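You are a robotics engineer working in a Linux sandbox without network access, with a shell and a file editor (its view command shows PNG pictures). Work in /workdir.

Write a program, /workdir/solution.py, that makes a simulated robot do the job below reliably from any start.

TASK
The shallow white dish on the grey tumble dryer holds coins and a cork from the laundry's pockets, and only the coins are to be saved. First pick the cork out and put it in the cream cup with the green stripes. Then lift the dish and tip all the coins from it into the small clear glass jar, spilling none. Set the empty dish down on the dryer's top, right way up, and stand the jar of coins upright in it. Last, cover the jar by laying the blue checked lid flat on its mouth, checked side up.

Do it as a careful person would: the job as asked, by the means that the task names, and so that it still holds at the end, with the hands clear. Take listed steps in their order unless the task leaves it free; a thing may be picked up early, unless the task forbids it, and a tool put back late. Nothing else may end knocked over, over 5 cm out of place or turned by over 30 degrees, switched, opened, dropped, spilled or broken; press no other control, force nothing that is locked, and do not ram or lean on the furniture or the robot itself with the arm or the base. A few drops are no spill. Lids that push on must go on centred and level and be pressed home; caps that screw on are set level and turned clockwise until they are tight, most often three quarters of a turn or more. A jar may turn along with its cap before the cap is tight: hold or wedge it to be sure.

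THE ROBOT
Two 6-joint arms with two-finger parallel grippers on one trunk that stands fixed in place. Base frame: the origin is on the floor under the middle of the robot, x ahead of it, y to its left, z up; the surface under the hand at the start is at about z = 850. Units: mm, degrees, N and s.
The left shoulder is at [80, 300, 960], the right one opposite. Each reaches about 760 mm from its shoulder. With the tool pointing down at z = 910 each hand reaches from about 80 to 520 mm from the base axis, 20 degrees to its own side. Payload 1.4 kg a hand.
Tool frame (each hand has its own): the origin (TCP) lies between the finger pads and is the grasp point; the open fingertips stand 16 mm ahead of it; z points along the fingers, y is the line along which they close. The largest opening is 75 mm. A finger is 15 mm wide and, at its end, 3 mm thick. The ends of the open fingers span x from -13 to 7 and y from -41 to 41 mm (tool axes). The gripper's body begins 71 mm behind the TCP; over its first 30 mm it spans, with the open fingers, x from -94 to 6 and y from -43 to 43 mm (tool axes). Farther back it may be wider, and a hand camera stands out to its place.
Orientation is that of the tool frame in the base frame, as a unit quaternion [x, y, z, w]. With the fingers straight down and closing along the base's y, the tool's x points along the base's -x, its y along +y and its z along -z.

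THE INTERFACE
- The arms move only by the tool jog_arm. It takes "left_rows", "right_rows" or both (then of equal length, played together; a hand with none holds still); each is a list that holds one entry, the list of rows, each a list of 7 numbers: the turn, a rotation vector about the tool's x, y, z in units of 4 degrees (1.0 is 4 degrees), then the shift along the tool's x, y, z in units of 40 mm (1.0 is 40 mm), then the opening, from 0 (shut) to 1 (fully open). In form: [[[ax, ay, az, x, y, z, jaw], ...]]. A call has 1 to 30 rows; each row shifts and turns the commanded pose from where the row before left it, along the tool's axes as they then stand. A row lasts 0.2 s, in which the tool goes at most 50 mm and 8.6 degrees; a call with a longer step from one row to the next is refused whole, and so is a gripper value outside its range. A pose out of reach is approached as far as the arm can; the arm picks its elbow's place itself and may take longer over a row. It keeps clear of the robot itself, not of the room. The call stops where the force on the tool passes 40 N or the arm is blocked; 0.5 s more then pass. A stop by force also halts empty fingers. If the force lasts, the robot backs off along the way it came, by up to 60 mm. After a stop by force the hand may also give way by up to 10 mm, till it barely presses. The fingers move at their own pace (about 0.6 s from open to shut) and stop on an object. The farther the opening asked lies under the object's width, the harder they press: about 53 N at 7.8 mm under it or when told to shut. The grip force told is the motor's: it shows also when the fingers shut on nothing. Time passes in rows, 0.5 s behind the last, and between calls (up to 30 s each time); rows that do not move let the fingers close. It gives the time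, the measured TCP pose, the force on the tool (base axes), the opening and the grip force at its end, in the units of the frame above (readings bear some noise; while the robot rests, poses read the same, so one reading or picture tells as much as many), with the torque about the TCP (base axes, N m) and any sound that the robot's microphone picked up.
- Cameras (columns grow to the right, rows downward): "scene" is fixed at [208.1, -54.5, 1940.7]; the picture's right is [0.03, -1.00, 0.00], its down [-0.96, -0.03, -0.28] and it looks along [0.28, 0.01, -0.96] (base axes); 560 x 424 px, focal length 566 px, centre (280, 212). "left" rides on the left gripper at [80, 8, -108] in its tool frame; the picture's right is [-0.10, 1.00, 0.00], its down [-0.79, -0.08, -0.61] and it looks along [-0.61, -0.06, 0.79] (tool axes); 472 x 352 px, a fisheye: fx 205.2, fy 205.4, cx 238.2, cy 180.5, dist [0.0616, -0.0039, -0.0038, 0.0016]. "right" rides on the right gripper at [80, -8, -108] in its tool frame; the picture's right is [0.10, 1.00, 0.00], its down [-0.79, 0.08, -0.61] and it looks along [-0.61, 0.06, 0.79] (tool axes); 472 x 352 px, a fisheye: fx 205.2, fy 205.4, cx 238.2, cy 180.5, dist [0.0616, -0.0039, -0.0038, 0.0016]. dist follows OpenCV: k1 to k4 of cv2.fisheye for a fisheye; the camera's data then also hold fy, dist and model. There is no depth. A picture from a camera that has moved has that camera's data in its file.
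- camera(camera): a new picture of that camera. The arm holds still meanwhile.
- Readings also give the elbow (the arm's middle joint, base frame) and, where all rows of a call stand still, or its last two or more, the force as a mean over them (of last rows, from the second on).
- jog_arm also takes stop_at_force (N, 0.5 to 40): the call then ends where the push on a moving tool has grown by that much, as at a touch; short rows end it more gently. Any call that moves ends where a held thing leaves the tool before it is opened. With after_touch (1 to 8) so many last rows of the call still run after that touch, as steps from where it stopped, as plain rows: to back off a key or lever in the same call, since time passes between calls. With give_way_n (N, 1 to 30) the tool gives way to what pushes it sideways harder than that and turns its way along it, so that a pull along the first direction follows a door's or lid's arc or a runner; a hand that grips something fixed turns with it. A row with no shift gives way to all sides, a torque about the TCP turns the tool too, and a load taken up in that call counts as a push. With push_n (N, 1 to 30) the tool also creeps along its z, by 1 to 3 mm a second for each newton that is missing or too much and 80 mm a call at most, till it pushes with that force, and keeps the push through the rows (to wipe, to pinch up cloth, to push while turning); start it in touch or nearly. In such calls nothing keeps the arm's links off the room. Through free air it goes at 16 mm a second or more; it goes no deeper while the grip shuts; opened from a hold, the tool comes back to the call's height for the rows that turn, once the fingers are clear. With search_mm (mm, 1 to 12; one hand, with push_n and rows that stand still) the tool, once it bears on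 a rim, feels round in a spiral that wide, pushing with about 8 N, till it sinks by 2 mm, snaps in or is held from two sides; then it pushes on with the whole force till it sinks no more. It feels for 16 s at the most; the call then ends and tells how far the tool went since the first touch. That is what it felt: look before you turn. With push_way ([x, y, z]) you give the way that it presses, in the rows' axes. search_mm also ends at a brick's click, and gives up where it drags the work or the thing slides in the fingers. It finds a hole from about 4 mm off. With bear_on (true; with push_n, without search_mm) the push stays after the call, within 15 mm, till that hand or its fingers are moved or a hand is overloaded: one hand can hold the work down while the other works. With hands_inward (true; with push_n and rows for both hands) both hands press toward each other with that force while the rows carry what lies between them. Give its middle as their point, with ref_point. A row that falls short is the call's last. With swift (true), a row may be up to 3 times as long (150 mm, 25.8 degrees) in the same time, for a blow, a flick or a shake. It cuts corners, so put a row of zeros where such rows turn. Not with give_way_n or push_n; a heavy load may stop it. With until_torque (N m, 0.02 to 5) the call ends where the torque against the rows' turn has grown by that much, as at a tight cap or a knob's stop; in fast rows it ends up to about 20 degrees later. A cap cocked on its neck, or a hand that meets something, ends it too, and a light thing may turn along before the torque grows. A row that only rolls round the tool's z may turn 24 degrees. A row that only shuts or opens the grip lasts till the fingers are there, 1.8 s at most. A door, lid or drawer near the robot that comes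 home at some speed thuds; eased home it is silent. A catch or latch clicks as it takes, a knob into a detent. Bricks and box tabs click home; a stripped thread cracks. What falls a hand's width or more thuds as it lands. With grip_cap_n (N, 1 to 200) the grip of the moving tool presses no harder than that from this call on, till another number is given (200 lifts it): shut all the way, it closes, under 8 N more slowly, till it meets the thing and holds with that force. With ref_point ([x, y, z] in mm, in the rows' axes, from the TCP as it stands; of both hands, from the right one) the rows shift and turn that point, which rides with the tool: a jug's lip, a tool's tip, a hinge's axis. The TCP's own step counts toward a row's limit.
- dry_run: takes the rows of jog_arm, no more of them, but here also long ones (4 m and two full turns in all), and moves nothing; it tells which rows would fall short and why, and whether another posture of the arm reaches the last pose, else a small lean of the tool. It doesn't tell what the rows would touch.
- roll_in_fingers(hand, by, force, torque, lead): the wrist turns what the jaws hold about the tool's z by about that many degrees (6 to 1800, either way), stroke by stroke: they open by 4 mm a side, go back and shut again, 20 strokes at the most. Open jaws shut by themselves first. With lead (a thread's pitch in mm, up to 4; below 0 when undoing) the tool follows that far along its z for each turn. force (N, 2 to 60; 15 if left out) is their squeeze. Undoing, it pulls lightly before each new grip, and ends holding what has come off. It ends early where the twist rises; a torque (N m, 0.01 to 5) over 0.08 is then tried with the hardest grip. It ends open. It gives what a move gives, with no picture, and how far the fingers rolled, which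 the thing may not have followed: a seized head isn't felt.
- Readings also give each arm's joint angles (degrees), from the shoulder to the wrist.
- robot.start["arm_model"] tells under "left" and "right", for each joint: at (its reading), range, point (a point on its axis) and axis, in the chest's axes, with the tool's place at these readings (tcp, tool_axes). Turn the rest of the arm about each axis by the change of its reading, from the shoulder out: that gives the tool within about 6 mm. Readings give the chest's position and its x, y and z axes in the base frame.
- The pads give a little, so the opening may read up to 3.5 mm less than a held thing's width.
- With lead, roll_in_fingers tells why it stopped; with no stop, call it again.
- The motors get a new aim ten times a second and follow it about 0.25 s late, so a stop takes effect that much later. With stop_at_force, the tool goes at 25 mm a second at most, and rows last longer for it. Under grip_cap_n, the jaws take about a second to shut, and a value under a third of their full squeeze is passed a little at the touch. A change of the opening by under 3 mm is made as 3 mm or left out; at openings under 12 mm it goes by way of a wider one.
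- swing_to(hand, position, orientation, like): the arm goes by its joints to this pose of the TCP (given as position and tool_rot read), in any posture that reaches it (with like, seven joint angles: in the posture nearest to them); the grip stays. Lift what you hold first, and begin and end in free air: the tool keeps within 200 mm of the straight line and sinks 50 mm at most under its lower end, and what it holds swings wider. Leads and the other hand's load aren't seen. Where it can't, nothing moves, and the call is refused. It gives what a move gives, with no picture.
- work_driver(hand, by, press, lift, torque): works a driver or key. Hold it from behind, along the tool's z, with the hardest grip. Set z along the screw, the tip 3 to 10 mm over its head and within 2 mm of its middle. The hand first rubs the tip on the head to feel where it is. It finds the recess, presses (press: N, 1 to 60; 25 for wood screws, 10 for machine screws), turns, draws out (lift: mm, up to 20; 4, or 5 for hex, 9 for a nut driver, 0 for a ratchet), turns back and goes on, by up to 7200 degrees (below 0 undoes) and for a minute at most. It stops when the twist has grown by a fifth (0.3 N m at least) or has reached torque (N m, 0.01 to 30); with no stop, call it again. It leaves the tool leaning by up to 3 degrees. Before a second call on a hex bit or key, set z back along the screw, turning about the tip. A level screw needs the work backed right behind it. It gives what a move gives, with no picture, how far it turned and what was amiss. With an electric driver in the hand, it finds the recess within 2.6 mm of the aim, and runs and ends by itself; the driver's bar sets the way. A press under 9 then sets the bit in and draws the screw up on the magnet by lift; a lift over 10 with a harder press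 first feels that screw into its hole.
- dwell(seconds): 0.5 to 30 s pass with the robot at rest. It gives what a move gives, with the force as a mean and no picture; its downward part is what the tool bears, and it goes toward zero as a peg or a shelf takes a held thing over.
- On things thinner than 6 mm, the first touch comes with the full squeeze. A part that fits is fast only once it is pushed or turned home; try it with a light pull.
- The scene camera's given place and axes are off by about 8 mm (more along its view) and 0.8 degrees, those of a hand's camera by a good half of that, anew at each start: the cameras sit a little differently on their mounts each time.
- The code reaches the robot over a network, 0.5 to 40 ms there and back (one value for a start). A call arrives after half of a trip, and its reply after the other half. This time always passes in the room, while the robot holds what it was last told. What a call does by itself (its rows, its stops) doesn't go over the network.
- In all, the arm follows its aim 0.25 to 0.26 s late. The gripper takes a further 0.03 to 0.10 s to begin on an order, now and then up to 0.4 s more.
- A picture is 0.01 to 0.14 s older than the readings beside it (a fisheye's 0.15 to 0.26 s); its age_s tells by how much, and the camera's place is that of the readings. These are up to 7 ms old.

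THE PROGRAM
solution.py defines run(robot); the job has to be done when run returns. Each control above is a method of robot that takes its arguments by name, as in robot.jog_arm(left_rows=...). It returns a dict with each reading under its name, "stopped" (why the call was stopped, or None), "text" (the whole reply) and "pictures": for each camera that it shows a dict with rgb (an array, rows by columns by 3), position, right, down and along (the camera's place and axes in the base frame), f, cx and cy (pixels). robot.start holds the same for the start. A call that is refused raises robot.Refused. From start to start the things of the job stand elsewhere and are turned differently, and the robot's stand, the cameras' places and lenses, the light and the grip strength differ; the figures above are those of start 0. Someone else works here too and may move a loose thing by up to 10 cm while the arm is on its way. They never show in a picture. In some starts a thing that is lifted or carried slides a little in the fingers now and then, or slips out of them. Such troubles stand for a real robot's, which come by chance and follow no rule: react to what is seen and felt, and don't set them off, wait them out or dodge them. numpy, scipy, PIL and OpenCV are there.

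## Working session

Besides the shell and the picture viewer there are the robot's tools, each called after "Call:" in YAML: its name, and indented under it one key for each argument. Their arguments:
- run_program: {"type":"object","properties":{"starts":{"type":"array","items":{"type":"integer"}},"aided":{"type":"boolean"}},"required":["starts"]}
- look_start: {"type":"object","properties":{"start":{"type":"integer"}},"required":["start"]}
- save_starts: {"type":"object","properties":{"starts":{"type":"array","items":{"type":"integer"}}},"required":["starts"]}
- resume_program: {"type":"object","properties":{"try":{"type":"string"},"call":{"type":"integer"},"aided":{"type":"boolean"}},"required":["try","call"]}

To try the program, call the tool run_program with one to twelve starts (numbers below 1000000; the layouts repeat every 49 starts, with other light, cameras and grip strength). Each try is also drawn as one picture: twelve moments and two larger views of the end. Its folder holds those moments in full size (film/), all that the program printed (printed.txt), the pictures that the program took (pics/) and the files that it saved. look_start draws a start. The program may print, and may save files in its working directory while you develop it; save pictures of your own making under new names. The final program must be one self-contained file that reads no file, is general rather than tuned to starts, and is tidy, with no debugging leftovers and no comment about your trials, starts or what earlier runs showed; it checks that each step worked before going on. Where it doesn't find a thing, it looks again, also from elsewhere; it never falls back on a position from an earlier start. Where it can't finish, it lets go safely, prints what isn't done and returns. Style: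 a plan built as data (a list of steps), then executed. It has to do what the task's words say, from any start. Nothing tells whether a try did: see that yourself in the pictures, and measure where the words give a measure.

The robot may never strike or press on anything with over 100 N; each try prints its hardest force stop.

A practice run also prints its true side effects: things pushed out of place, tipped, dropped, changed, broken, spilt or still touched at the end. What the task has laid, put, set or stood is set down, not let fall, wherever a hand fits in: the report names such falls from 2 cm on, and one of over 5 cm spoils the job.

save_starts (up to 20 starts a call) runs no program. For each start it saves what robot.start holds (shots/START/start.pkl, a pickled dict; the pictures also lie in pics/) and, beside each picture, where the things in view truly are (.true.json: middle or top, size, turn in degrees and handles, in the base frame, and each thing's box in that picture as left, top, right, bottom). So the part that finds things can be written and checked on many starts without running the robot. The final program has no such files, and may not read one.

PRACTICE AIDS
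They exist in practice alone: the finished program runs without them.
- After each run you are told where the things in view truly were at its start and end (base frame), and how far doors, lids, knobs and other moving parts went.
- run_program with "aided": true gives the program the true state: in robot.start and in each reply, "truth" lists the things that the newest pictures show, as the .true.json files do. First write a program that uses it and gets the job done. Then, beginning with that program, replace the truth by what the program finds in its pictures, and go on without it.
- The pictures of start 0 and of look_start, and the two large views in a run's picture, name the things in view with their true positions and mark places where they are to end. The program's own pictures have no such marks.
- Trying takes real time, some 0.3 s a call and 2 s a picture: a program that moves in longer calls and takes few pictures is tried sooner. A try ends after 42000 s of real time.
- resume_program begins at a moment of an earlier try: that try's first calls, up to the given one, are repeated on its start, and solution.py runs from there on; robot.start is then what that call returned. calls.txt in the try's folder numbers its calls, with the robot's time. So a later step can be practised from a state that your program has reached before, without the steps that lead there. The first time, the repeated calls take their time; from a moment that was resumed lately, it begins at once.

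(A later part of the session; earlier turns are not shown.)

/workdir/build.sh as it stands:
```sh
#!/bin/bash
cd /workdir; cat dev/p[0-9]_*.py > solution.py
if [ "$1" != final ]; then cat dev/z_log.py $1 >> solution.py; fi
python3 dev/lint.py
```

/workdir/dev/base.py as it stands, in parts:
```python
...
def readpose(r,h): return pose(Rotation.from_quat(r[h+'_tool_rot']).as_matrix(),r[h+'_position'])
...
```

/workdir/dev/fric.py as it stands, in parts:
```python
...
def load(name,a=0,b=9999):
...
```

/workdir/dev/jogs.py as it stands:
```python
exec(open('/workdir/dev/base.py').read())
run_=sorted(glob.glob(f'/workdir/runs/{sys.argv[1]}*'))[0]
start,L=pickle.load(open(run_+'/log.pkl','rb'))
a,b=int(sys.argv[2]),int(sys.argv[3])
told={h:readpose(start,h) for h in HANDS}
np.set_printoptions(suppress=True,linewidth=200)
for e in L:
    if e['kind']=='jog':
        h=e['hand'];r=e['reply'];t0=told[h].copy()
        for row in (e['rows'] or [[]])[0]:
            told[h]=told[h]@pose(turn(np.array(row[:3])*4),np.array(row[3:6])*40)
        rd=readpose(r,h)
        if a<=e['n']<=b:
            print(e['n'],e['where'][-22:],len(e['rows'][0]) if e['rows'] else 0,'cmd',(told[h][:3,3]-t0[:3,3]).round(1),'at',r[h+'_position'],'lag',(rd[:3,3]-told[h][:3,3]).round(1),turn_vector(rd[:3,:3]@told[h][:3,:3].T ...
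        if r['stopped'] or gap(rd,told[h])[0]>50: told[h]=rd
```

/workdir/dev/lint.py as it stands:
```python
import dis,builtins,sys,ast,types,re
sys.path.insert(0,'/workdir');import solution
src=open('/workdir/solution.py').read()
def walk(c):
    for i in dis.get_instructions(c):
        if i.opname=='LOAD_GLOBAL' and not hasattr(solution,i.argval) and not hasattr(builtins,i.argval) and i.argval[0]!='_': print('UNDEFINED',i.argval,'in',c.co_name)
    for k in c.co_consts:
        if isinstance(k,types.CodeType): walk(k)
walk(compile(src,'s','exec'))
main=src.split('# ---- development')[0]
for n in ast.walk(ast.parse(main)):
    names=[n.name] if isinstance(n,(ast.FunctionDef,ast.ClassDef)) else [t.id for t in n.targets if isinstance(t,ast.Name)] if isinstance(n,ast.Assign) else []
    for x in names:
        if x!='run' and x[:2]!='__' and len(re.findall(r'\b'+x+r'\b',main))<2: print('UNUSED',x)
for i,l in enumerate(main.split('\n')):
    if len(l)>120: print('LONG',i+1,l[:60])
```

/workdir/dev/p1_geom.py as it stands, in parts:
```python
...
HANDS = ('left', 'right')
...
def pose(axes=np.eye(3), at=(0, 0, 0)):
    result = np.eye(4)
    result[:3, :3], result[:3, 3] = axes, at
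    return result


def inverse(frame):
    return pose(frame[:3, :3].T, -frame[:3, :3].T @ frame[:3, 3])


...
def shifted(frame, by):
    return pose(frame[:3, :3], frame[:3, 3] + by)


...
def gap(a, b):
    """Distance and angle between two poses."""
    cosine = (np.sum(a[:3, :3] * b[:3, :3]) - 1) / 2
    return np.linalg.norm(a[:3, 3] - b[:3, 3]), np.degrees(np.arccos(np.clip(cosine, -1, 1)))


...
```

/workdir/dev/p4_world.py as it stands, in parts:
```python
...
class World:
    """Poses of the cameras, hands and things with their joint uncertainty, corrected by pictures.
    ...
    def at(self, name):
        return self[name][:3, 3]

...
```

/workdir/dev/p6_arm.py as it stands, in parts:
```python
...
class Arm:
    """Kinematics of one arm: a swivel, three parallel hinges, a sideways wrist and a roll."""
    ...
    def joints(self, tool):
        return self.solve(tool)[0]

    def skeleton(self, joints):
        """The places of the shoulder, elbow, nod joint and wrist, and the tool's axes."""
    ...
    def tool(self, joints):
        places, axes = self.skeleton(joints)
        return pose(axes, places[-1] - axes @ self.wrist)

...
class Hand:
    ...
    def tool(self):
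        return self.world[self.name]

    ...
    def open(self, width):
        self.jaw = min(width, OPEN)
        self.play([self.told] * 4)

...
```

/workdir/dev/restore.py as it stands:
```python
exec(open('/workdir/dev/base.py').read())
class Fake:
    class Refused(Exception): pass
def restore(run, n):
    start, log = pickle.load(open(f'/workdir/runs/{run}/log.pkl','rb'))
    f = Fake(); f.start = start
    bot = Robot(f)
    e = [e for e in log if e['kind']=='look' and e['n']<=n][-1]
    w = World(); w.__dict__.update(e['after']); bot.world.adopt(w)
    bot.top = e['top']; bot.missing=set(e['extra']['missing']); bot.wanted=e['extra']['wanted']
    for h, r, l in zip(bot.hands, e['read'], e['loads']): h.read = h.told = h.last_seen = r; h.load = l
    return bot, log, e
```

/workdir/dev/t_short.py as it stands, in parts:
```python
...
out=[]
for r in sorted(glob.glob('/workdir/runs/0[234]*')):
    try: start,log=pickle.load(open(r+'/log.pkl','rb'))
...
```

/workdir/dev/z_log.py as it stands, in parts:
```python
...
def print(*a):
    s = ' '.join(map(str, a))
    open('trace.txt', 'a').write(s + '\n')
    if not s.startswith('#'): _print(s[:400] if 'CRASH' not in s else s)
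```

View /workdir/runs/043_start34/film.png

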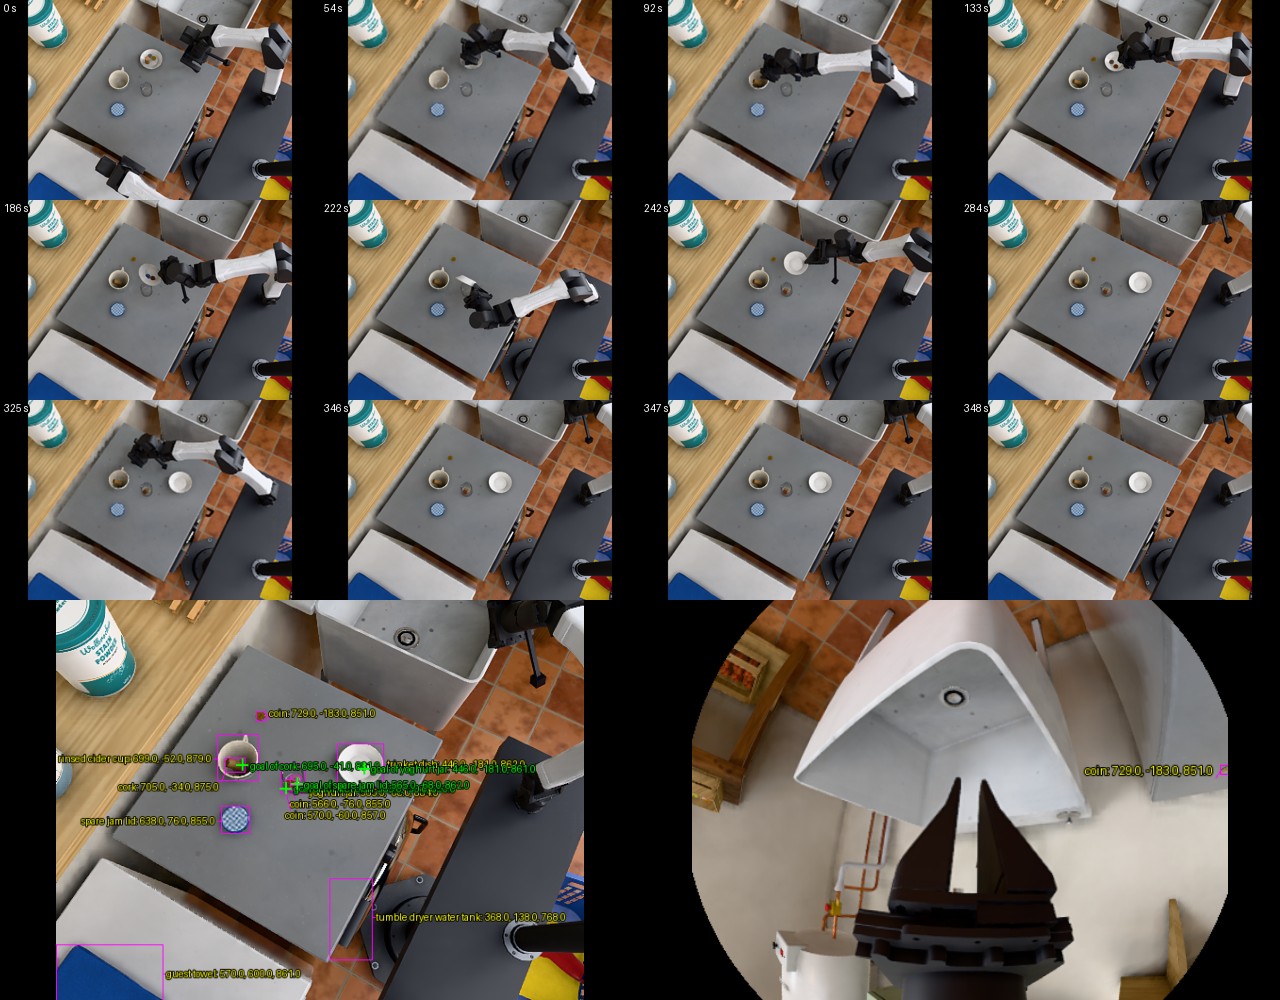

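```bash
cd /workdir && ls runs/043_start34/pics | grep png | tr '\n' ' '; grep -n -v -E "jog_arm$|camera$" runs/043_start34/calls.txt | cut -c1-200; cat dev/pics.py
```

```text
000_left.png 000_right.png 000_scene.png 005_left.png 014_right.png 017_scene.png 018_scene.png 024_right.png 025_scene.png 032_scene.png 036_right.png 037_scene.png 045_right.png 053_right.png 062_right.png 066_right.png 070_right.png 071_scene.png 072_scene.png 080_right.png 088_right.png 096_right.png 100_scene.png 101_scene.png 102_scene.png 106_right.png 107_scene.png 110_right.png 113_right.png 123_right.png 127_right.png 128_right.png 129_scene.png 136_scene.png 137_scene.png 142_right.png 143_scene.png 144_scene.png 147_right.png 148_scene.png 154_right.png 155_scene.png 159_right.png 160_right.png 161_scene.png 164_right.png 165_scene.png 166_scene.png 170_right.png 171_scene.png 174_right.png 175_scene.png 180_right.png 181_scene.png 184_right.png 185_scene.png 188_right.png 189_scene.png 192_right.png 193_scene.png 196_right.png 197_scene.png 202_right.png 203_scene.png 206_right.png 207_scene.png 212_right.png 213_scene.png 216_right.png 217_scene.png 220_right.png 221_scene.png 226_right.png 227_scene.png 230_right.png 231_scene.png 235_right.png 236_scene.png 237_scene.png 241_right.png 242_scene.png 243_scene.png 246_right.png 249_right.png 260_right.png 261_scene.png 264_scene.png 265_scene.png 275_scene.png 276_scene.png 279_right.png 280_scene.png 289_right.png 297_right.png 311_scene.png 312_scene.png 313_scene.png 314_scene.png 315_scene.png 316_scene.png 317_scene.png 318_scene.png exec(open('/workdir/dev/base.py').read())
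# usage: pics.py RUN cam scale cols crop|- n n n ...
run_=sorted(glob.glob(f'/workdir/runs/{sys.argv[1]}*'))[0]
start,L=pickle.load(open(run_+'/log.pkl','rb'))
cam,scale,cols,crop=sys.argv[2],float(sys.argv[3]),int(sys.argv[4]),sys.argv[5]
ims=[]
import os
for e in L:
    if e['kind']=='look' and str(e['n']) in sys.argv[6:]:
        for c,p in zip(e['cams'],e['pics']):
            if cam=='all' or (c=='scene')==(cam=='scene'):
                w=World();w.__dict__.update(e['after']);v=View(c if c=='scene' else c+' eye',p)
                im=cv2.resize(np.asarray(p['rgb']),None,fx=scale,fy=scale,interpolation=cv2.INTER_CUBIC)
                if os.environ.get('O'):
                    for n in PROFILE:
                        if n in w:
                            for u in w.expected(v,n)[1]: cv2.circle(im,np.int32(np.clip((u+.5)*scale,-999,9999)),1,(0,255,0),-1)
                if crop!='-':
                    if crop[0].isalpha():
                        n,W,H=crop.split(',');W=int(W);H=int(H)
                        if n not in w: continue
                        u=w.pixels(v,n,np.array([[0,0,HEIGHT[n]*.6]]))[0]
                        x0=int(np.clip(u[0]-W/2,0,v.rgb.shape[1]-W));y0=int(np.clip(u[1]-H/2,0,v.rgb.shape[0]-H));x1=x0+W;y1=y0+H
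                    else: x0,y0,x1,y1=map(int,crop.split(','))
                    im=np.ascontiguousarray(im[int(y0*scale):int(y1*scale),int(x0*scale):int(x1*scale)])
                cv2.putText(im,str(e['n']),(4,16),0,.6,(255,0,0),2)
                ims.append(im)
sheet(ims,cols)
```

```bash
cd /workdir && ./build.sh && python3 - <<'EOF'
import cv2,numpy as np
d='/workdir/runs/043_start34/pics/'
names=['127_right','128_right','129_scene','136_scene','137_scene','142_right','279_right','289_right','297_right']
ims=[cv2.resize(cv2.imread(d+n+'.png'),(472,352)) for n in names]
for im,n in zip(ims,names): cv2.putText(im,n,(4,16),0,.6,(0,0,255),2)
cv2.imwrite('/tmp/m.png',np.vstack([np.hstack(ims[i:i+3]) for i in (0,3,6)]))
EOF
```

```text
(no output)
```

View /tmp/m.png

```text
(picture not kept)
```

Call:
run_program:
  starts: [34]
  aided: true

```text
start 34: the program ran to its end; ended at 459 s after 398 calls; force stops 0; side effects: none; picture: runs/044_start34/film.png
truly, at the start (base frame, mm): cork middle [639.0, -202.0, 878.0], turned -90.0 degrees; rinsed cider cup middle [699.0, -52.0, 879.0], turned -73.0 degrees; trinket dish middle [627.0, -220.0, 862.0], turned -90.0 degrees; yoghurt jar middle [565.0, -68.0, 884.0], turned -9.0 degrees; coin middle [621.0, -234.0, 863.0], turned -170.0 degrees; coin middle [643.0, -236.0, 861.0], turned -51.0 degrees; tumble dryer top top [585.0, -50.0, 850.0], turned -90.0 degrees; spare jam lid middle [638.0, 76.0, 855.0], turned 75.0 degrees; tumble dryer water tank middle [368.0, 138.0, 768.0], slid to 0.0 (shut 0.0, open 200.0); tumble dryer program dial middle [286.0, -45.0, 776.0], turned to 0.0 degrees (shut 0.0, open 315.0); washing machine program dial middle [296.0, 605.0, 776.0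], turned to 0.0 degrees (shut 0.0, open 315.0); guest towel middle [570.0, 600.0, 861.0], its own corners [[354.0, 726.0, 853.0], [355.0, 718.0, 859.0], [352.0, 713.0, 864.0], [370.0, 720.0, 870.0]], 26% lying open
truly, at the end (base frame, mm): cork middle [687.0, -44.0, 874.0], turned -87.0 degrees; rinsed cider cup middle [699.0, -52.0, 879.0], turned -73.0 degrees; trinket dish middle [449.0, 49.0, 862.0], turned -60.0 degrees; yoghurt jar middle [451.0, 49.0, 892.0], turned 7.0 degrees; coin middle [442.0, 54.0, 863.0], turned -93.0 degrees; coin middle [453.0, 59.0, 867.0], turned -42.0 degrees; coin middle [441.0, 50.0, 865.0], turned -133.0 degrees; tumble dryer top top [585.0, -50.0, 850.0], turned -90.0 degrees; spare jam lid middle [451.0, 49.0, 931.0], turned 63.0 degrees; guest towel middle [570.0, 600.0, 861.0], its own corners [[354.0, 726.0, 853.0], [355.0, 718.0, 859.0], [352.0, 713.0, 864.0], [370.0, 720.0, 870.0]], 26% lying open
truly, parts that move: tumble dryer water tank slides from 0 (shut) to 200 (open) mm: 0 at the start, 0 to 0 on the way, 0 at the end; tumble dryer program dial turns from 0 (shut) to 315 (open) degrees: 0 at the start, 0 to 0 on the way, 0 at the end; washing machine program dial turns from 0 (shut) to 315 (open) degrees: 0 at the start, 0 to 0 on the way, 0 at the end; washing machine start button slides from 0 (shut) to 2 (open) mm: -0 at the start, -0 to -0 on the way, -0 at the end; washing machine power button slides from 0 (shut) to 2 (open) mm: -0 at the start, -0 to -0 on the way, -0 at the end; tumble dryer start button slides from 0 (shut) to 2 (open) mm: -0 at the start, -0 to -0 on the way, -0 at the end; tumble dryer power button slides from 0 (shut) to 2 (open) mm: -0 at the start, -0 to -0 on the way, -0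 at the end; washing machine soap drawer slides from 0 (shut) to 200 (open) mm: 0 at the start, 0 to 0 on the way, 0 at the end
  !! setback #51 succeeds>move_cork>take>pick_up>home_in: ('the right hand does not get to its place',)
Setback: the right hand does not get to its place.
  !! #58 succeeds>move_cork>take>pick_up>travel ['stopped in row 14 (right hand): the arm was blocked; the commanded pose is now the measured one']
  !! setback #58 succeeds>move_cork>take>pick_up>travel: ('stopped in row 14 (right hand): the arm was blocked; the commanded pose is now the measured one',)
Setback: stopped in row 14 (right hand): the arm was blocked; the commanded pose is now the measured one.
The check failed: tip the coins into the jar.
  !! setback #303 succeeds>stack>take>pick_up>home_in: ('the right hand does not get to its place',)
Setback: the right hand does not get to its place.
  !! #310 succeeds>stack>take>pick_up>travel ['stopped in row 6 (right hand): the arm was blocked; the commanded pose is now the measured one']
  !! setback #310 succeeds>stack>take>pick_up>travel: ('stopped in row 6 (right hand): the arm was blocked; the commanded pose is now the measured one',)
Setback: stopped in row 6 (right hand): the arm was blocked; the commanded pose is now the measured one.
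All steps are done.
```

```bash
cd /workdir; sed -n 1,16p runs/044_start34/trace.txt | cut -c1-170; python3 dev/jogs.py 044_start34 19 62 j | cut -c1-190
```

```text
#15 16.4s succeeds>get_ready>survey>take_stock 
#16 16.4s succeeds>move_cork>survey>take_stock s:dish1.00 s:cup0.98 s:lid1.00 s:cork1.00 s:jar0.90 cork[ 5  0 -1] dish[ 6 -1 -1] jar[ 6 -2  0] lid[ 6 -4  0]
#19 27.5s succeeds>move_cork>take>pick_up r:dish1.00 r:cup0.82 r:lid0.96 r:cork1.00 r:jar0.71 | dp [ 0.1  1.9 21.5] dr [ 5.6 -4.  -3.7] w 48.1 cork[ 8  0 -1] dish[ 7  0 -
#20 27.5s succeeds>move_cork>take>pick_up>take_stock s:dish0.98 s:cup0.96 s:lid1.00 s:cork0.94 s:jar0.90 cork[ 7  0 -1] dish[ 7  0 -1] jar[ 7 -1  0] lid[ 6 -3 -1]
#31 37.6s succeeds>move_cork>take>pick_up>home_in r:lid0.59 r:cork0.56 | dp [-10.1   4.6  18. ] dr [ 4.7 -2.7 -4.8] w 48.1 cork[14 -2 -1] dish[ 8  1 -1] jar[8 0 0] lid[ 8
#42 46.2s succeeds>move_cork>take>pick_up>home_in r:cup0.59 r:lid0.68 r:cork0.93 r:jar0.68 | dp [-17.7   0.8   3.1] dr [ 3.4 -3.2 -4.2] w 48.1 cork[13 -1 -1] dish[ 8  2 -
#51 54.0s succeeds>move_cork>take>pick_up>home_in r:dish1.00 r:cup0.76 r:lid0.79 r:cork1.00 r:jar0.81 | dp [-21.3   1.9   2.9] dr [ 4.4 -3.1 -3.3] w 48.1 cork[11  3 -1] d
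  !! setback #51 succeeds>move_cork>take>pick_up>home_in: ('the right hand does not get to its place',)
Setback: the right hand does not get to its place.
#57 61.9s succeeds>move_cork>survey>take_stock s:dish1.00 s:cup0.98 s:lid1.00 s:cork1.00 s:jar0.91 cork[10  3 -1] dish[ 9  3 -1] jar[9 2 0] lid[ 8  0 -1]
  !! #58 succeeds>move_cork>take>pick_up>travel ['stopped in row 14 (right hand): the arm was blocked; the commanded pose is now the measured one']
  !! setback #58 succeeds>move_cork>take>pick_up>travel: ('stopped in row 14 (right hand): the arm was blocked; the commanded pose is now the measured one',)
Setback: stopped in row 14 (right hand): the arm was blocked; the commanded pose is now the measured one.
#63 83.9s succeeds>move_cork>survey>take_stock s:dish0.85 s:cup0.99 s:lid1.00 s:jar0.89 cork[10  3 -1] dish[ 9  3 -1] jar[9 2 0] lid[ 8  0 -1]
#66 98.0s succeeds>move_cork>take>pick_up r:dish1.00 r:cup0.79 r:lid1.00 r:cork1.00 r:jar0.72 | dp [-1.8  6.  19.3] dr [ 3.4 -4.9 -2.1] w 48.1 cork[ 9  5 -1] dish[ 9  5 -
#67 98.0s succeeds>move_cork>take>pick_up>take_stock s:dish1.00 s:cup0.98 s:lid1.00 s:cork1.00 s:jar0.89 cork[ 9  5 -1] dish[ 9  5 -1] jar[9 3 0] lid[ 8  2 -1]
21 up>home_in>settle>move 11 cmd [  3.1  -6.3 -61.3] at [642.0, -207.7, 883.5] lag [-2.8  2.9 -2.1] [-0.2  0.7 -0. ] F [-9. -1. -2.] w 48.1 [  2.  66.  30.  57.  56. -38.]
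22 me_in>settle>move>rest 1 cmd [0. 0. 0.] at [643.7, -208.5, 884.1] lag [-1.1  2.1 -1.5] [-0.1  0.5 -0. ] F [9. 1. 2.] w 48.1 [  2.  67.  29.  57.  56. -38.]
23 me_in>settle>move>rest 1 cmd [0. 0. 0.] at [642.4, -208.4, 881.9] lag [-2.4  2.2 -3.7] [-0.2  0.9 -0.2] F [ 9. -0.  1.] w 48.1 [  2.  67.  29.  57.  56. -38.]
24 me_in>settle>move>rest 1 cmd [0. 0. 0.] at [642.4, -208.4, 881.8] lag [-2.4  2.2 -3.8] [-0.1  1.  -0.1] F [9. 0. 2.] w 48.1 [  2.  67.  29.  57.  56. -38.]
25 up>home_in>settle>move 2 cmd [ 4.3  0.7 17.9] at [647.2, -208.2, 898.5] lag [-1.9  1.7 -5. ] [-0.1  0.9  0.1] F [12. -1. -0.] w 48.1 [  2.  66.  27.  58.  57. -38.]
26 me_in>settle>move>rest 1 cmd [0. 0. 0.] at [648.0, -208.3, 901.0] lag [-1.1  1.6 -2.5] [-0.1  0.5  0.2] F [7. 1. 1.] w 48.1 [  2.  66.  27.  57.  56. -38.]
27 me_in>settle>move>rest 1 cmd [0. 0. 0.] at [647.9, -208.4, 901.0] lag [-1.2  1.5 -2.5] [-0.1  0.5  0.2] F [7. 0. 1.] w 48.1 [  2.  66.  28.  57.  56. -38.]
28 up>home_in>settle>move 1 cmd [ -3.1   0.5 -17.6] at [643.9, -208.7, 886.2] lag [-2.1  0.7  0.3] [0.1 0.  0. ] F [-16.   1.  -1.] w 48.1 [  2.  65.  31.  55.  57. -38.]
29 me_in>settle>move>rest 1 cmd [0. 0. 0.] at [645.2, -208.3, 888.0] lag [-0.8  1.1  2.1] [ 0.1 -0.3  0.1] F [-4.  0. -1.] w 48.1 [  2.  65.  30.  56.  57. -38.]
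30 me_in>settle>move>rest 1 cmd [0. 0. 0.] at [645.2, -208.3, 888.0] lag [-0.8  1.1  2.1] [ 0.1 -0.3  0.1] F [-5. -1.  0.] w 48.1 [  2.  65.  30.  56.  57. -38.]
32 up>home_in>settle>move 4 cmd [ 8.6 -2.  13.9] at [653.6, -209.0, 898.2] lag [-1.   2.4 -1.6] [-0.2  0.1  0.3] F [-8.  1. -1.] w 48.1 [  2.  67.  26.  56.  56. -36.]
33 me_in>settle>move>rest 1 cmd [0. 0. 0.] at [651.7, -208.7, 891.9] lag [-2.9  2.7 -7.9] [-0.3  1.   0.4] F [11. -0. -0.] w 48.1 [  2.  67.  27.  56.  56. -36.]
34 me_in>settle>move>rest 1 cmd [0. 0. 0.] at [650.9, -208.9, 889.8] lag [ -3.7   2.5 -10. ] [-0.3  1.4  0.3] F [ 0. -0. -2.] w 48.1 [  2.  67.  27.  56.  56. -36.]
35 me_in>settle>move>rest 1 cmd [0. 0. 0.] at [650.9, -208.9, 889.9] lag [-3.7  2.5 -9.9] [-0.2  1.3  0.3] F [ 1.  0. -1.] w 48.1 [  2.  67.  27.  56.  56. -36.]
36 up>home_in>settle>move 2 cmd [-0.6 -1.1  1.3] at [652.3, -209.9, 897.7] lag [-1.7  2.6 -3.3] [-0.2  0.4  0.2] F [-7.  1. -1.] w 48.1 [  2.  66.  28.  56.  56. -36.]
37 me_in>settle>move>rest 1 cmd [0. 0. 0.] at [652.8, -209.9, 899.4] lag [-1.2  2.6 -1.6] [-0.2  0.1  0.3] F [2. 1. 1.] w 48.1 [  2.  66.  28.  56.  56. -36.]
38 me_in>settle>move>rest 1 cmd [0. 0. 0.] at [652.8, -209.9, 899.4] lag [-1.2  2.6 -1.6] [-0.1 -0.   0.2] F [ 2.  2. -1.] w 48.1 [  2.  66.  28.  56.  56. -36.]
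39 up>home_in>settle>move 1 cmd [-1.9 -0.3 -8. ] at [651.8, -210.3, 892.1] lag [-0.4  2.4 -0.9] [-0.  -0.2  0.1] F [12.  0.  1.] w 48.1 [  2.  66.  28.  55.  56. -36.]
40 me_in>settle>move>rest 1 cmd [0. 0. 0.] at [650.3, -210.8, 889.7] lag [-1.9  1.9 -3.3] [-0.1  0.2  0.1] F [-9.  0. -2.] w 48.1 [  2.  66.  30.  54.  56. -36.]
41 me_in>settle>move>rest 1 cmd [0. 0. 0.] at [650.3, -210.8, 889.8] lag [-1.9  1.9 -3.2] [-0.1  0.2  0.1] F [-9. -0. -2.] w 48.1 [  2.  66.  30.  54.  56. -36.]
43 up>home_in>settle>move 6 cmd [ 0.6  6.8 30. ] at [647.4, -207.3, 906.2] lag [ -5.3  -1.4 -16.8] [0.2 2.8 0.3] F [ 8.  0. -0.] w 48.1 [  2.  67.  24.  60.  58. -36.]
44 me_in>settle>move>rest 1 cmd [0. 0. 0.] at [649.5, -207.0, 908.9] lag [ -3.2  -1.1 -14.1] [0.3 2.  0.3] F [10. -0.  1.] w 48.1 [  2.  66.  24.  59.  58. -36.]
45 me_in>settle>move>rest 1 cmd [0. 0. 0.] at [649.5, -206.9, 908.9] lag [ -3.2  -1.  -14.1] [0.3 2.  0.3] F [10.  0.  1.] w 48.1 [  3.  66.  24.  59.  58. -36.]
46 up>home_in>settle>move 2 cmd [ 3.1  1.  -8.4] at [655.7, -205.6, 916.1] lag [-0.2 -0.7  1.5] [ 0.4 -0.1  0.1] F [-9. -0. -1.] w 48.1 [  3.  65.  26.  56.  58. -36.]
47 me_in>settle>move>rest 1 cmd [0. 0. 0.] at [654.7, -205.9, 913.6] lag [-1.2 -1.  -1. ] [0.4 0.3 0.2] F [-1. -1. -1.] w 48.1 [  3.  65.  26.  56.  58. -36.]
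48 me_in>settle>move>rest 1 cmd [0. 0. 0.] at [654.7, -205.8, 913.6] lag [-1.2 -0.9 -1. ] [0.4 0.3 0.2] F [-0.  0.  0.] w 48.1 [  3.  65.  26.  56.  58. -36.]
49 up>home_in>settle>move 1 cmd [ -3.9  -0.1 -12. ] at [651.0, -205.6, 904.3] lag [-1.  -0.7  1.7] [ 0.2 -0.2 -0. ] F [-11.  -0.  -1.] w 48.1 [  3.  65.  28.  56.  58. -36.]
50 me_in>settle>move>rest 1 cmd [0. 0. 0.] at [651.9, -205.5, 903.7] lag [-0.1 -0.6  1.1] [ 0.2 -0.3  0.1] F [-6.  0. -1.] w 48.1 [  3.  65.  28.  56.  58. -36.]
52 succeeds>recover 5 cmd [0. 0. 0.] at [652.0, -205.4, 903.9] lag [ 0.  -0.5  1.3] [ 0.2 -0.3  0.1] F [-6. -1. -1.] w 48.1 [  3.  65.  28.  56.  58. -36.]
53 succeeds>recover>open 4 cmd [0. 0. 0.] at [649.2, -205.4, 893.4] lag [-2.8 -0.5 -9.2] [0.1 1.5 0.1] F [ 9. -1.  0.] w 60.0 [  3.  68.  25.  58.  58. -36.]
54 succeeds>recover>move 13 cmd [ 0.1  0.6 72.9] at [652.0, -205.2, 970.3] lag [-0.1 -0.9 -5.2] [0.1 0.6 0.1] F [-4. -0. -0.] w 60.0 [  3.  60.  25.  58.  58. -36.]
55 eeds>recover>move>rest 1 cmd [0. 0. 0.] at [650.5, -204.9, 966.6] lag [-1.6 -0.6 -8.9] [0.1 1.1 0.1] F [-0. -1. -2.] w 60.0 [  3.  59.  26.  58.  58. -36.]
56 eeds>recover>move>rest 1 cmd [0. 0. 0.] at [650.5, -204.9, 966.6] lag [-1.6 -0.6 -8.9] [0.1 1.1 0.1] F [-0. -1. -1.] w 60.0 [  3.  59.  26.  58.  58. -36.]
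58 rk>take>pick_up>travel 14 cmd [  7.7   3.3 -23.1] at [647.8, -203.7, 928.1] lag [-11.9  -2.7 -24.2] [-0.3  3.6  0.2] F [-8. -0. -3.] w 48.1 [  3.  45.  66.  23.  64. -14.]
59 succeeds>recover 5 cmd [0. 0. 0.] at [650.2, -203.6, 932.2] lag [2.4 0.1 4.1] [ 0.1 -0.6 -0.1] F [-7. -0. -2.] w 48.1 [  3.  45.  65.  23.  64. -14.]
60 succeeds>recover>open 4 cmd [0. 0. 0.] at [650.6, -203.5, 933.0] lag [2.8 0.2 4.9] [ 0.  -0.7 -0. ] F [-5.  0. -2.] w 60.0 [  3.  45.  65.  23.  64. -14.]
61 succeeds>recover>move 6 cmd [ 3.1  1.2 44.2] at [656.6, -202.5, 969.7] lag [ 5.7 -0.  -2.6] [ 0.1 -0.6  0.1] F [ 1.  1. -2.] w 60.0 [  3.  45.  57.  29.  64. -14.]
62 eeds>recover>move>rest 1 cmd [0. 0. 0.] at [656.7, -202.5, 969.7] lag [ 5.8 -0.  -2.6] [ 0.1 -0.7  0.1] F [ 1. -1. -2.] w 60.0 [  3.  45.  57.  29.  64. -14.]
```

```bash
cd /workdir && O=1 python3 dev/pics.py 044_start34 hand 1.3 2 - 19 31 42 51; grep -o -E "^#[0-9]+|dp \[[^]]*\] dr \[[^]]*\]" runs/044_start34/trace.txt | paste -sd' ' | sed 's/#/\n#/g' | grep dp | tr -s ' ' | paste - - - | cut -c1-200
```

```text
#19 dp [ 0.1 1.9 21.5] dr [ 5.6 -4. -3.7] 	#31 dp [-10.1 4.6 18. ] dr [ 4.7 -2.7 -4.8] 	#42 dp [-17.7 0.8 3.1] dr [ 3.4 -3.2 -4.2] 
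#51 dp [-21.3 1.9 2.9] dr [ 4.4 -3.1 -3.3] 	#66 dp [-1.8 6. 19.3] dr [ 3.4 -4.9 -2.1] 	#72 dp [ 0.9 6.8 18.7] dr [ 3.2 -5.3 -2.1] 
#81 dp [ 0.7 7. 18.6] dr [ 3.2 -5.5 -1.8] 	#85 dp [-0.1 6.7 18.5] dr [ 3.2 -5.5 -2.1] 	#88 dp [-7.9 8.1 23.3] dr [ 2.2 -6.2 0.1] 
#94 dp [-15.4 6.1 18.9] dr [ 2.2 -6.5 0.2] 	#102 dp [-13.5 7.3 21.4] dr [ 2.5 -6.5 0.3] 	#109 dp [-11.7 8.1 20.9] dr [ 1.5 -6.7 -0.2] 
#113 dp [-12.3 7. 20.6] dr [ 1.6 -6.2 -0. ] 	#121 dp [-5.5 2.4 26.7] dr [ 6.1 -2.6 -1.8] 	#127 dp [-5.5 9.6 26.2] dr [5.7 1. 1.2] 
#130 dp [-5.4 8.5 26.3] dr [5.8 1.5 0.7] 	#136 dp [-5.9 8.8 25.7] dr [6. 1.7 0.3] 	#140 dp [-5.9 8.1 24.9] dr [6. 1.9 0.3] 
#142 dp [-5.3 8.3 24.6] dr [6.1 1.9 0.2] 	#146 dp [-17.4 14.4 13.9] dr [ 3.3 -3.3 5.1] 	#152 dp [-10.5 15.1 9.3] dr [ 3.8 -5.1 2.8] 
#158 dp [-12.3 11.9 6.4] dr [ 3.5 -4.9 2.3] 	#169 dp [-13.1 12. 10.3] dr [ 3.9 -2.5 5.8] 	#176 dp [-13.8 13.2 10.7] dr [ 3.9 -2.4 5.9] 
#180 dp [-14.7 12.2 11.3] dr [ 3.4 -2.3 5.9] 	#185 dp [-6.9 16.9 16.4] dr [ 4.2 -4.5 3.1] 	#189 dp [-5.3 16.9 17.1] dr [ 3.9 -4.9 2.3] 
#193 dp [-4. 16.7 17.5] dr [ 3.7 -5.2 1.6] 	#197 dp [-2.9 16. 18.2] dr [ 3.7 -5.3 1.1] 	#201 dp [-1.8 15.2 18.4] dr [ 3.5 -5.2 0.4] 
#205 dp [-1.1 13.8 18.2] dr [ 3.7 -5.2 -0.6] 	#209 dp [-0.5 11.7 18. ] dr [ 3.3 -5.1 -1.6] 	#213 dp [-0.7 10.6 17.4] dr [ 2.9 -4.9 -2.2] 
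#217 dp [-1. 9.9 17. ] dr [ 2.6 -4.6 -2.5] 	#221 dp [-1.5 8.7 16. ] dr [ 2.3 -4.4 -3. ] 	#225 dp [-1.7 7.7 15. ] dr [ 2. -4.2 -3.6] 
#229 dp [-2.2 7.3 13.1] dr [ 1.9 -3.7 -3.8] 	#233 dp [-3.5 7.1 12.2] dr [ 1.6 -3.7 -4.3] 	#237 dp [-4.2 6.8 10.9] dr [ 1.2 -3.4 -4.6] 
#241 dp [-15. 7.7 11.9] dr [ 2.8 -1.4 0.3] 	#247 dp [-12.5 3.7 23.1] dr [ 7.3 1.5 -0.1] 	#251 dp [-12.7 4.1 24.7] dr [ 7.2 1.4 -0.6] 
#254 dp [-12.9 4.2 25.2] dr [ 7.2 1.3 -0.6] 	#264 dp [-14.5 4.5 28.8] dr [ 6.3 1.6 -0.3] 	#273 dp [-2.8 8.1 15.4] dr [ 2.7 -6.4 -0.7] 
#284 dp [-9.6 4. 6.2] dr [ 2.2 -6.4 -0.5] 	#295 dp [-23.2 -3. -0.3] dr [ 2.4 -6.1 -0.6] 	#303 dp [-26.9 -4.5 -1.7] dr [ 2.2 -6. -0.7] 
#318 dp [-4.3 8.4 14. ] dr [ 2.1 -6.5 -0.5] 	#322 dp [-1. 10.1 16.7] dr [ 2.1 -6.6 -0.5] 	#329 dp [-1.4 9. 16.9] dr [ 2.1 -7.2 -0.6] 
#337 dp [-0.1 9.3 15.9] dr [ 2.1 -6.5 -0.5] 	#341 dp [-2.6 11.9 17.7] dr [ 2.1 -6.2 -0.5] 	#347 dp [-4.1 12.7 17.7] dr [ 2.1 -6.1 -0.7] 
#352 dp [-3.7 12.7 17.6] dr [ 2.1 -6.2 -0.7] 	#358 dp [-3.9 13.4 17.6] dr [ 2.1 -6.1 -0.7] 	#365 dp [ 2.3 -2.9 2.5] dr [-0.2 -1.2 1.4] 
#369 dp [ 1.4 -3.5 2.2] dr [-0.1 -1.2 1.4] 	#372 dp [ 1.2 -3.5 2.6] dr [ 0.1 -1.4 1.4] 	#378 dp [ 1.3 -3.6 1.6] dr [ 0. -1.2 1.4] 
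#382 dp [ 3.8 -4.9 1.9] dr [-0.7 -1.8 2. ] 	#386 dp [ 4.3 -4.7 1.7] dr [-0.9 -1.7 2. ] 	#389 dp [ 4. -5.8 2. ] dr [-0.9 -1.6 2. ] 
#395 dp [ 3.4 -6.5 2.5] dr [-0.7 -1.3 1.8] 		
```

View /tmp/m.png

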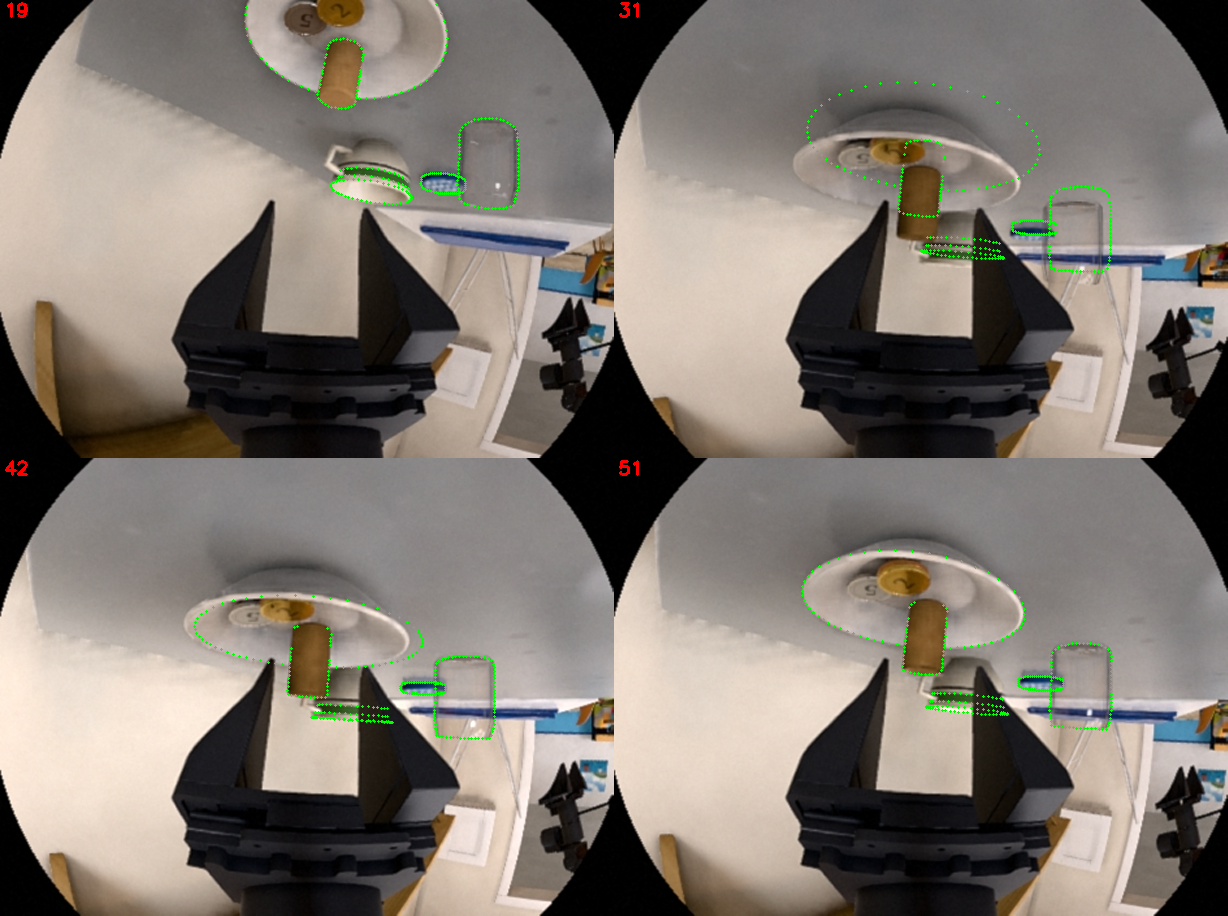

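```bash
cd /workdir && cat > dev/t_fk.py <<'EOF'
exec(open('/workdir/dev/restore.py').read())
np.set_printoptions(suppress=True,precision=1,linewidth=200)
start,log=pickle.load(open('/workdir/runs/044_start34/log.pkl','rb'))
arm=Arm(start['arm_model']['right'],start['chest position']); print('straight',arm.straight,arm.upper,arm.fore,arm.neck,arm.wrist,arm.limits.tolist())
last=None
for e in log:
    if e['kind']=='jog': last=e['reply']
    if e['kind']=='look' and 'right' in e['cams'] and e['n'] in (19,42,51,66,72,88,94,102,146,273,284,295,303,318,322):
        w=World(); w.__dict__.update(e['after']); rd=readpose(last,'right'); q=np.delete(last['right_joint angles'],2)
        print(e['n'],'q',q,'ik-q',arm.joints(rd)-q,'dp',w.at('right')-rd[:3,3],'fk-read',arm.tool(q)[:3,3]-rd[:3,3],'trueik-q',arm.joints(shifted(w['right'],(-8,-2,1)))-q, 'elbow',np.array(last['right_elbow'])-arm.skeleton(q)[0][1])
EOF
python3 dev/t_fk.py
```

```text
straight 13.768223747520665 264.0354142913409 252.247715549616 74.02959976782174 [ -43.9    0.  -166.3] [[-148.0, 173.0], [-88.0, 118.0], [2.0, 175.0], [-88.0, 88.0], [2.0, 178.0], [-118.0, 118.0]]
19 q [  3.2  55.6  36.1  53.8  59.3 -36.4] ik-q [ 0.  -0.3  0.6 -0.4 61.3  0. ] dp [ 0.1  1.9 21.5] fk-read [  -5.4 -170.6   21.8] trueik-q [  0.8 -13.8  22.7 -16.8  58.7   0.7] elbow [-0.5 -0.4  0. ]
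42 q [  1.8  65.8  29.8  54.5  56.4 -36.1] ik-q [ 0.   0.1 -0.2  0.1 67.2 -0. ] dp [-17.7   0.8   3.1] fk-read [  -8.4 -184.5   24.7] trueik-q [  0.3 -18.5  35.5 -22.6  66.3  -1. ] elbow [ 0.2 -0.3 -0.1]
51 q [  2.8  65.   28.1  55.5  58.5 -35.5] ik-q [ 0.   0.  -0.   0.1 63.1 -0.1] dp [-21.3   1.9   2.9] fk-read [  -5.1 -174.5   23. ] trueik-q [  0.7 -20.5  39.3 -24.9  60.9   0.3] elbow [-0.1  0.2  0.5]
66 q [  3.4  44.9  60.8  23.   64.4 -14. ] ik-q [ 0.   0.1 -0.1  0.1 51.3 -0.2] dp [-1.8  6.  19.3] fk-read [   1.4 -144.1    6.2] trueik-q [  1.2  -7.9  12.4 -10.8  48.2   0.9] elbow [ 0.1 -0.4 -0. ]
72 q [  3.9  43.2  78.3  10.4  66.4 -14.8] ik-q [ 0.1 -0.   0.  -0.  47.2 -0. ] dp [ 0.9  6.8 18.7] fk-read [   2.3 -133.8    5.9] trueik-q [  1.2  -6.3  10.1 -10.5  44.5   1.1] elbow [-0.3  0.1 -0.3]
88 q [20.4 51.8 52.3 16.3 85.3  0.6] ik-q [-0.1 -0.1  0.2 -0.2  9.4 -0. ] dp [-7.9  8.1 23.3] fk-read [  9.4 -24.9   0.2] trueik-q [  1.9  -8.8  14.9 -12.4   5.3   1.3] elbow [-0.1 -0.4 -0.2]
94 q [20.5 60.6 35.3 28.1 86.8 -1.4] ik-q [-0.   0.  -0.   0.1  6.4 -0.1] dp [-15.4   6.1  18.9] fk-read [  6.6 -17.2   0.1] trueik-q [  1.9 -14.6  27.  -18.8   2.7   1.3] elbow [-0.3 -0.8  0.3]
102 q [20.5 60.4 40.5 22.7 86.6 -0.9] ik-q [-0.  -0.   0.1 -0.   6.8 -0.1] dp [-13.5   7.3  21.4] fk-read [  6.8 -18.2   0. ] trueik-q [  2.  -12.7  23.2 -17.    2.6   1.4] elbow [ 0.1 -0.4 -0.2]
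146 q [ 56.1  51.4  63.8  38.1 146.3 -29.9] ik-q [  -0.     0.    -0.1    0.1 -112.6    0.1] dp [-17.4  14.4  13.9] fk-read [-220.6  168.2  -32.6] trueik-q [   3.5   -5.     7.1   -5.4 -115.6    3.9] elbow [-0.1 -0.1  0.3]
273 q [21.1 46.6 53.6 41.  82.3 -2.6] ik-q [-0.  -0.1  0.1 -0.  15.5 -0.1] dp [-2.8  8.1 15.4] fk-read [ 15.9 -41.7   0.1] trueik-q [  1.9  -9.4  15.5 -12.7  11.7   1.3] elbow [-0.6 -0.4  0.9]
284 q [22.4 59.4 28.9 63.9 86.8 -1. ] ik-q [ 0.  -0.2  0.4 -0.2  6.4  0. ] dp [-9.6  4.   6.2] fk-read [  7.2 -17.2   0.3] trueik-q [  1.8 -17.4  32.2 -21.3   3.3   1.2] elbow [ 0.6 -0.2 -0.4]
295 q [22.7 65.4 22.  68.6 87.1 -1.1] ik-q [-0.  -2.1  4.3 -2.2  5.8  0. ] dp [-23.2  -3.   -0.3] fk-read [  6.4 -15.   -0.2] trueik-q [  1.6 -24.   45.6 -27.9   2.7   1.1] elbow [-0.  -0.5  0.1]
303 q [22.8 63.5 20.  69.1 87.  -1. ] ik-q [-0.1 -3.1  6.3 -3.2  6.  -0. ] dp [-26.9  -4.5  -1.7] fk-read [  6.5 -15.5  -0.5] trueik-q [  1.6 -25.7  48.8 -29.2   3.    0.9] elbow [-0.4 -0.3  0.2]
318 q [22.6 51.  42.9 49.2 86.8 -0.7] ik-q [-0.  -0.1  0.1 -0.   6.4 -0. ] dp [-4.3  8.4 14. ] fk-read [  7.1 -16.9  -0.3] trueik-q [  1.9 -11.4  19.5 -14.7   3.    1.2] elbow [ 0.4 -0.5 -0.1]
322 q [22.3 41.2 67.6 33.2 86.8 -0.8] ik-q [-0.  -0.   0.   0.   6.5 -0.1] dp [-1.  10.1 16.7] fk-read [  7.4 -17.2   0.3] trueik-q [  2.   -7.4  11.4 -10.6   3.1   1.2] elbow [-0.4  0.3  0.3]
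```

```bash
cd /workdir && cat > dev/t_err0.py <<'EOF'
exec(open('/workdir/dev/restore.py').read())
data=[]
for r in sorted(glob.glob('/workdir/runs/0[234]*')):
    try: start,log=pickle.load(open(r+'/log.pkl','rb'))
    except Exception: continue
    if not log or log[0]['n']>5: continue
    for h in HANDS:
        rows=[]
        for e in log:
            if e['kind']=='look' and h in e['cams'] and 'read' in e:
                w=World(); w.__dict__.update(e['after']); rows.append((e['n'],e['read'][HANDS.index(h)],w[h],e['loads'][HANDS.index(h)]))
        if len(rows)>5: data.append((r.split('/')[-1],h,start['arm_model'][h],start['chest position'],rows))
pickle.dump(data,open('/workdir/dev/err.pkl','wb')); print(len(data))
EOF
python3 dev/t_err0.py
cat > dev/t_err.py <<'EOF'
exec(open('/workdir/dev/restore.py').read())
np.set_printoptions(suppress=True,precision=1,linewidth=200)
data=pickle.load(open('/workdir/dev/err.pkl','rb'))
res={}
mags=[]
for run,h,model,chest,rows in data:
    mags.append((round(np.median([gap(r,t)[1] for _,r,t,_ in rows]),1),round(np.median([gap(r,t)[0] for _,r,t,_ in rows])),run[4:],h[0]))
    for (n0,r0,t0,_),(n1,r1,t1,_) in zip(rows,rows[1:]):
        if gap(r0,r1)[1]<40: continue
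        base=pose(r1[:3,:3]@r0[:3,:3].T@t0[:3,:3],r1[:3,3]+t0[:3,3]-r0[:3,3])
        fixed=pose(t0[:3,:3]@r0[:3,:3].T@r1[:3,:3],base[:3,3])
        tool=r1@inverse(r0)@t0
        for k,p in (('now',base),('baserot',fixed),('toolshift',tool),('none',r1)): res.setdefault(k,[]).append(gap(p,t1))
for k,v in res.items(): print(k,len(v),np.percentile(v,(50,90,99,100),axis=0).T)
print(sorted(mags)[::-1][:14]); print(np.percentile([m[0] for m in mags],(10,50,90)))
EOF
python3 dev/t_err.py
```

```text
151
now 347 [[ 6.5 12.5 16.6 18.3]
 [ 2.1  5.2  8.2  8.8]]
baserot 347 [[ 6.5 12.5 16.6 18.3]
 [ 1.7  4.1  6.4  7.3]]
toolshift 347 [[13.6 28.4 53.7 59.9]
 [ 2.1  5.2  8.2  8.8]]
none 347 [[14.  25.9 37.3 43.1]
 [ 3.1  5.5  7.4  7.7]]
[(np.float64(7.2), 17, 'start18', 'l'), (np.float64(7.2), 7, 'start67', 'l'), (np.float64(6.9), 11, 'start116', 'l'), (np.float64(6.7), 35, 'start109', 'r'), (np.float64(6.6), 22, 'start34', 'r'), (np.float64(5.9), 16, 'start66', 'r'), (np.float64(5.7), 26, 'start60', 'r'), (np.float64(5.6), 21, 'start121', 'l'), (np.float64(5.5), 33, 'start74', 'r'), (np.float64(5.5), 19, 'start17', 'r'), (np.float64(5.4), 28, 'start74', 'r'), (np.float64(5.4), 20, 'start72', 'l'), (np.float64(5.4), 6, 'start104', 'l'), (np.float64(5.3), 27, 'start25', 'r')]
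[1.5 2.9 5.2]
```

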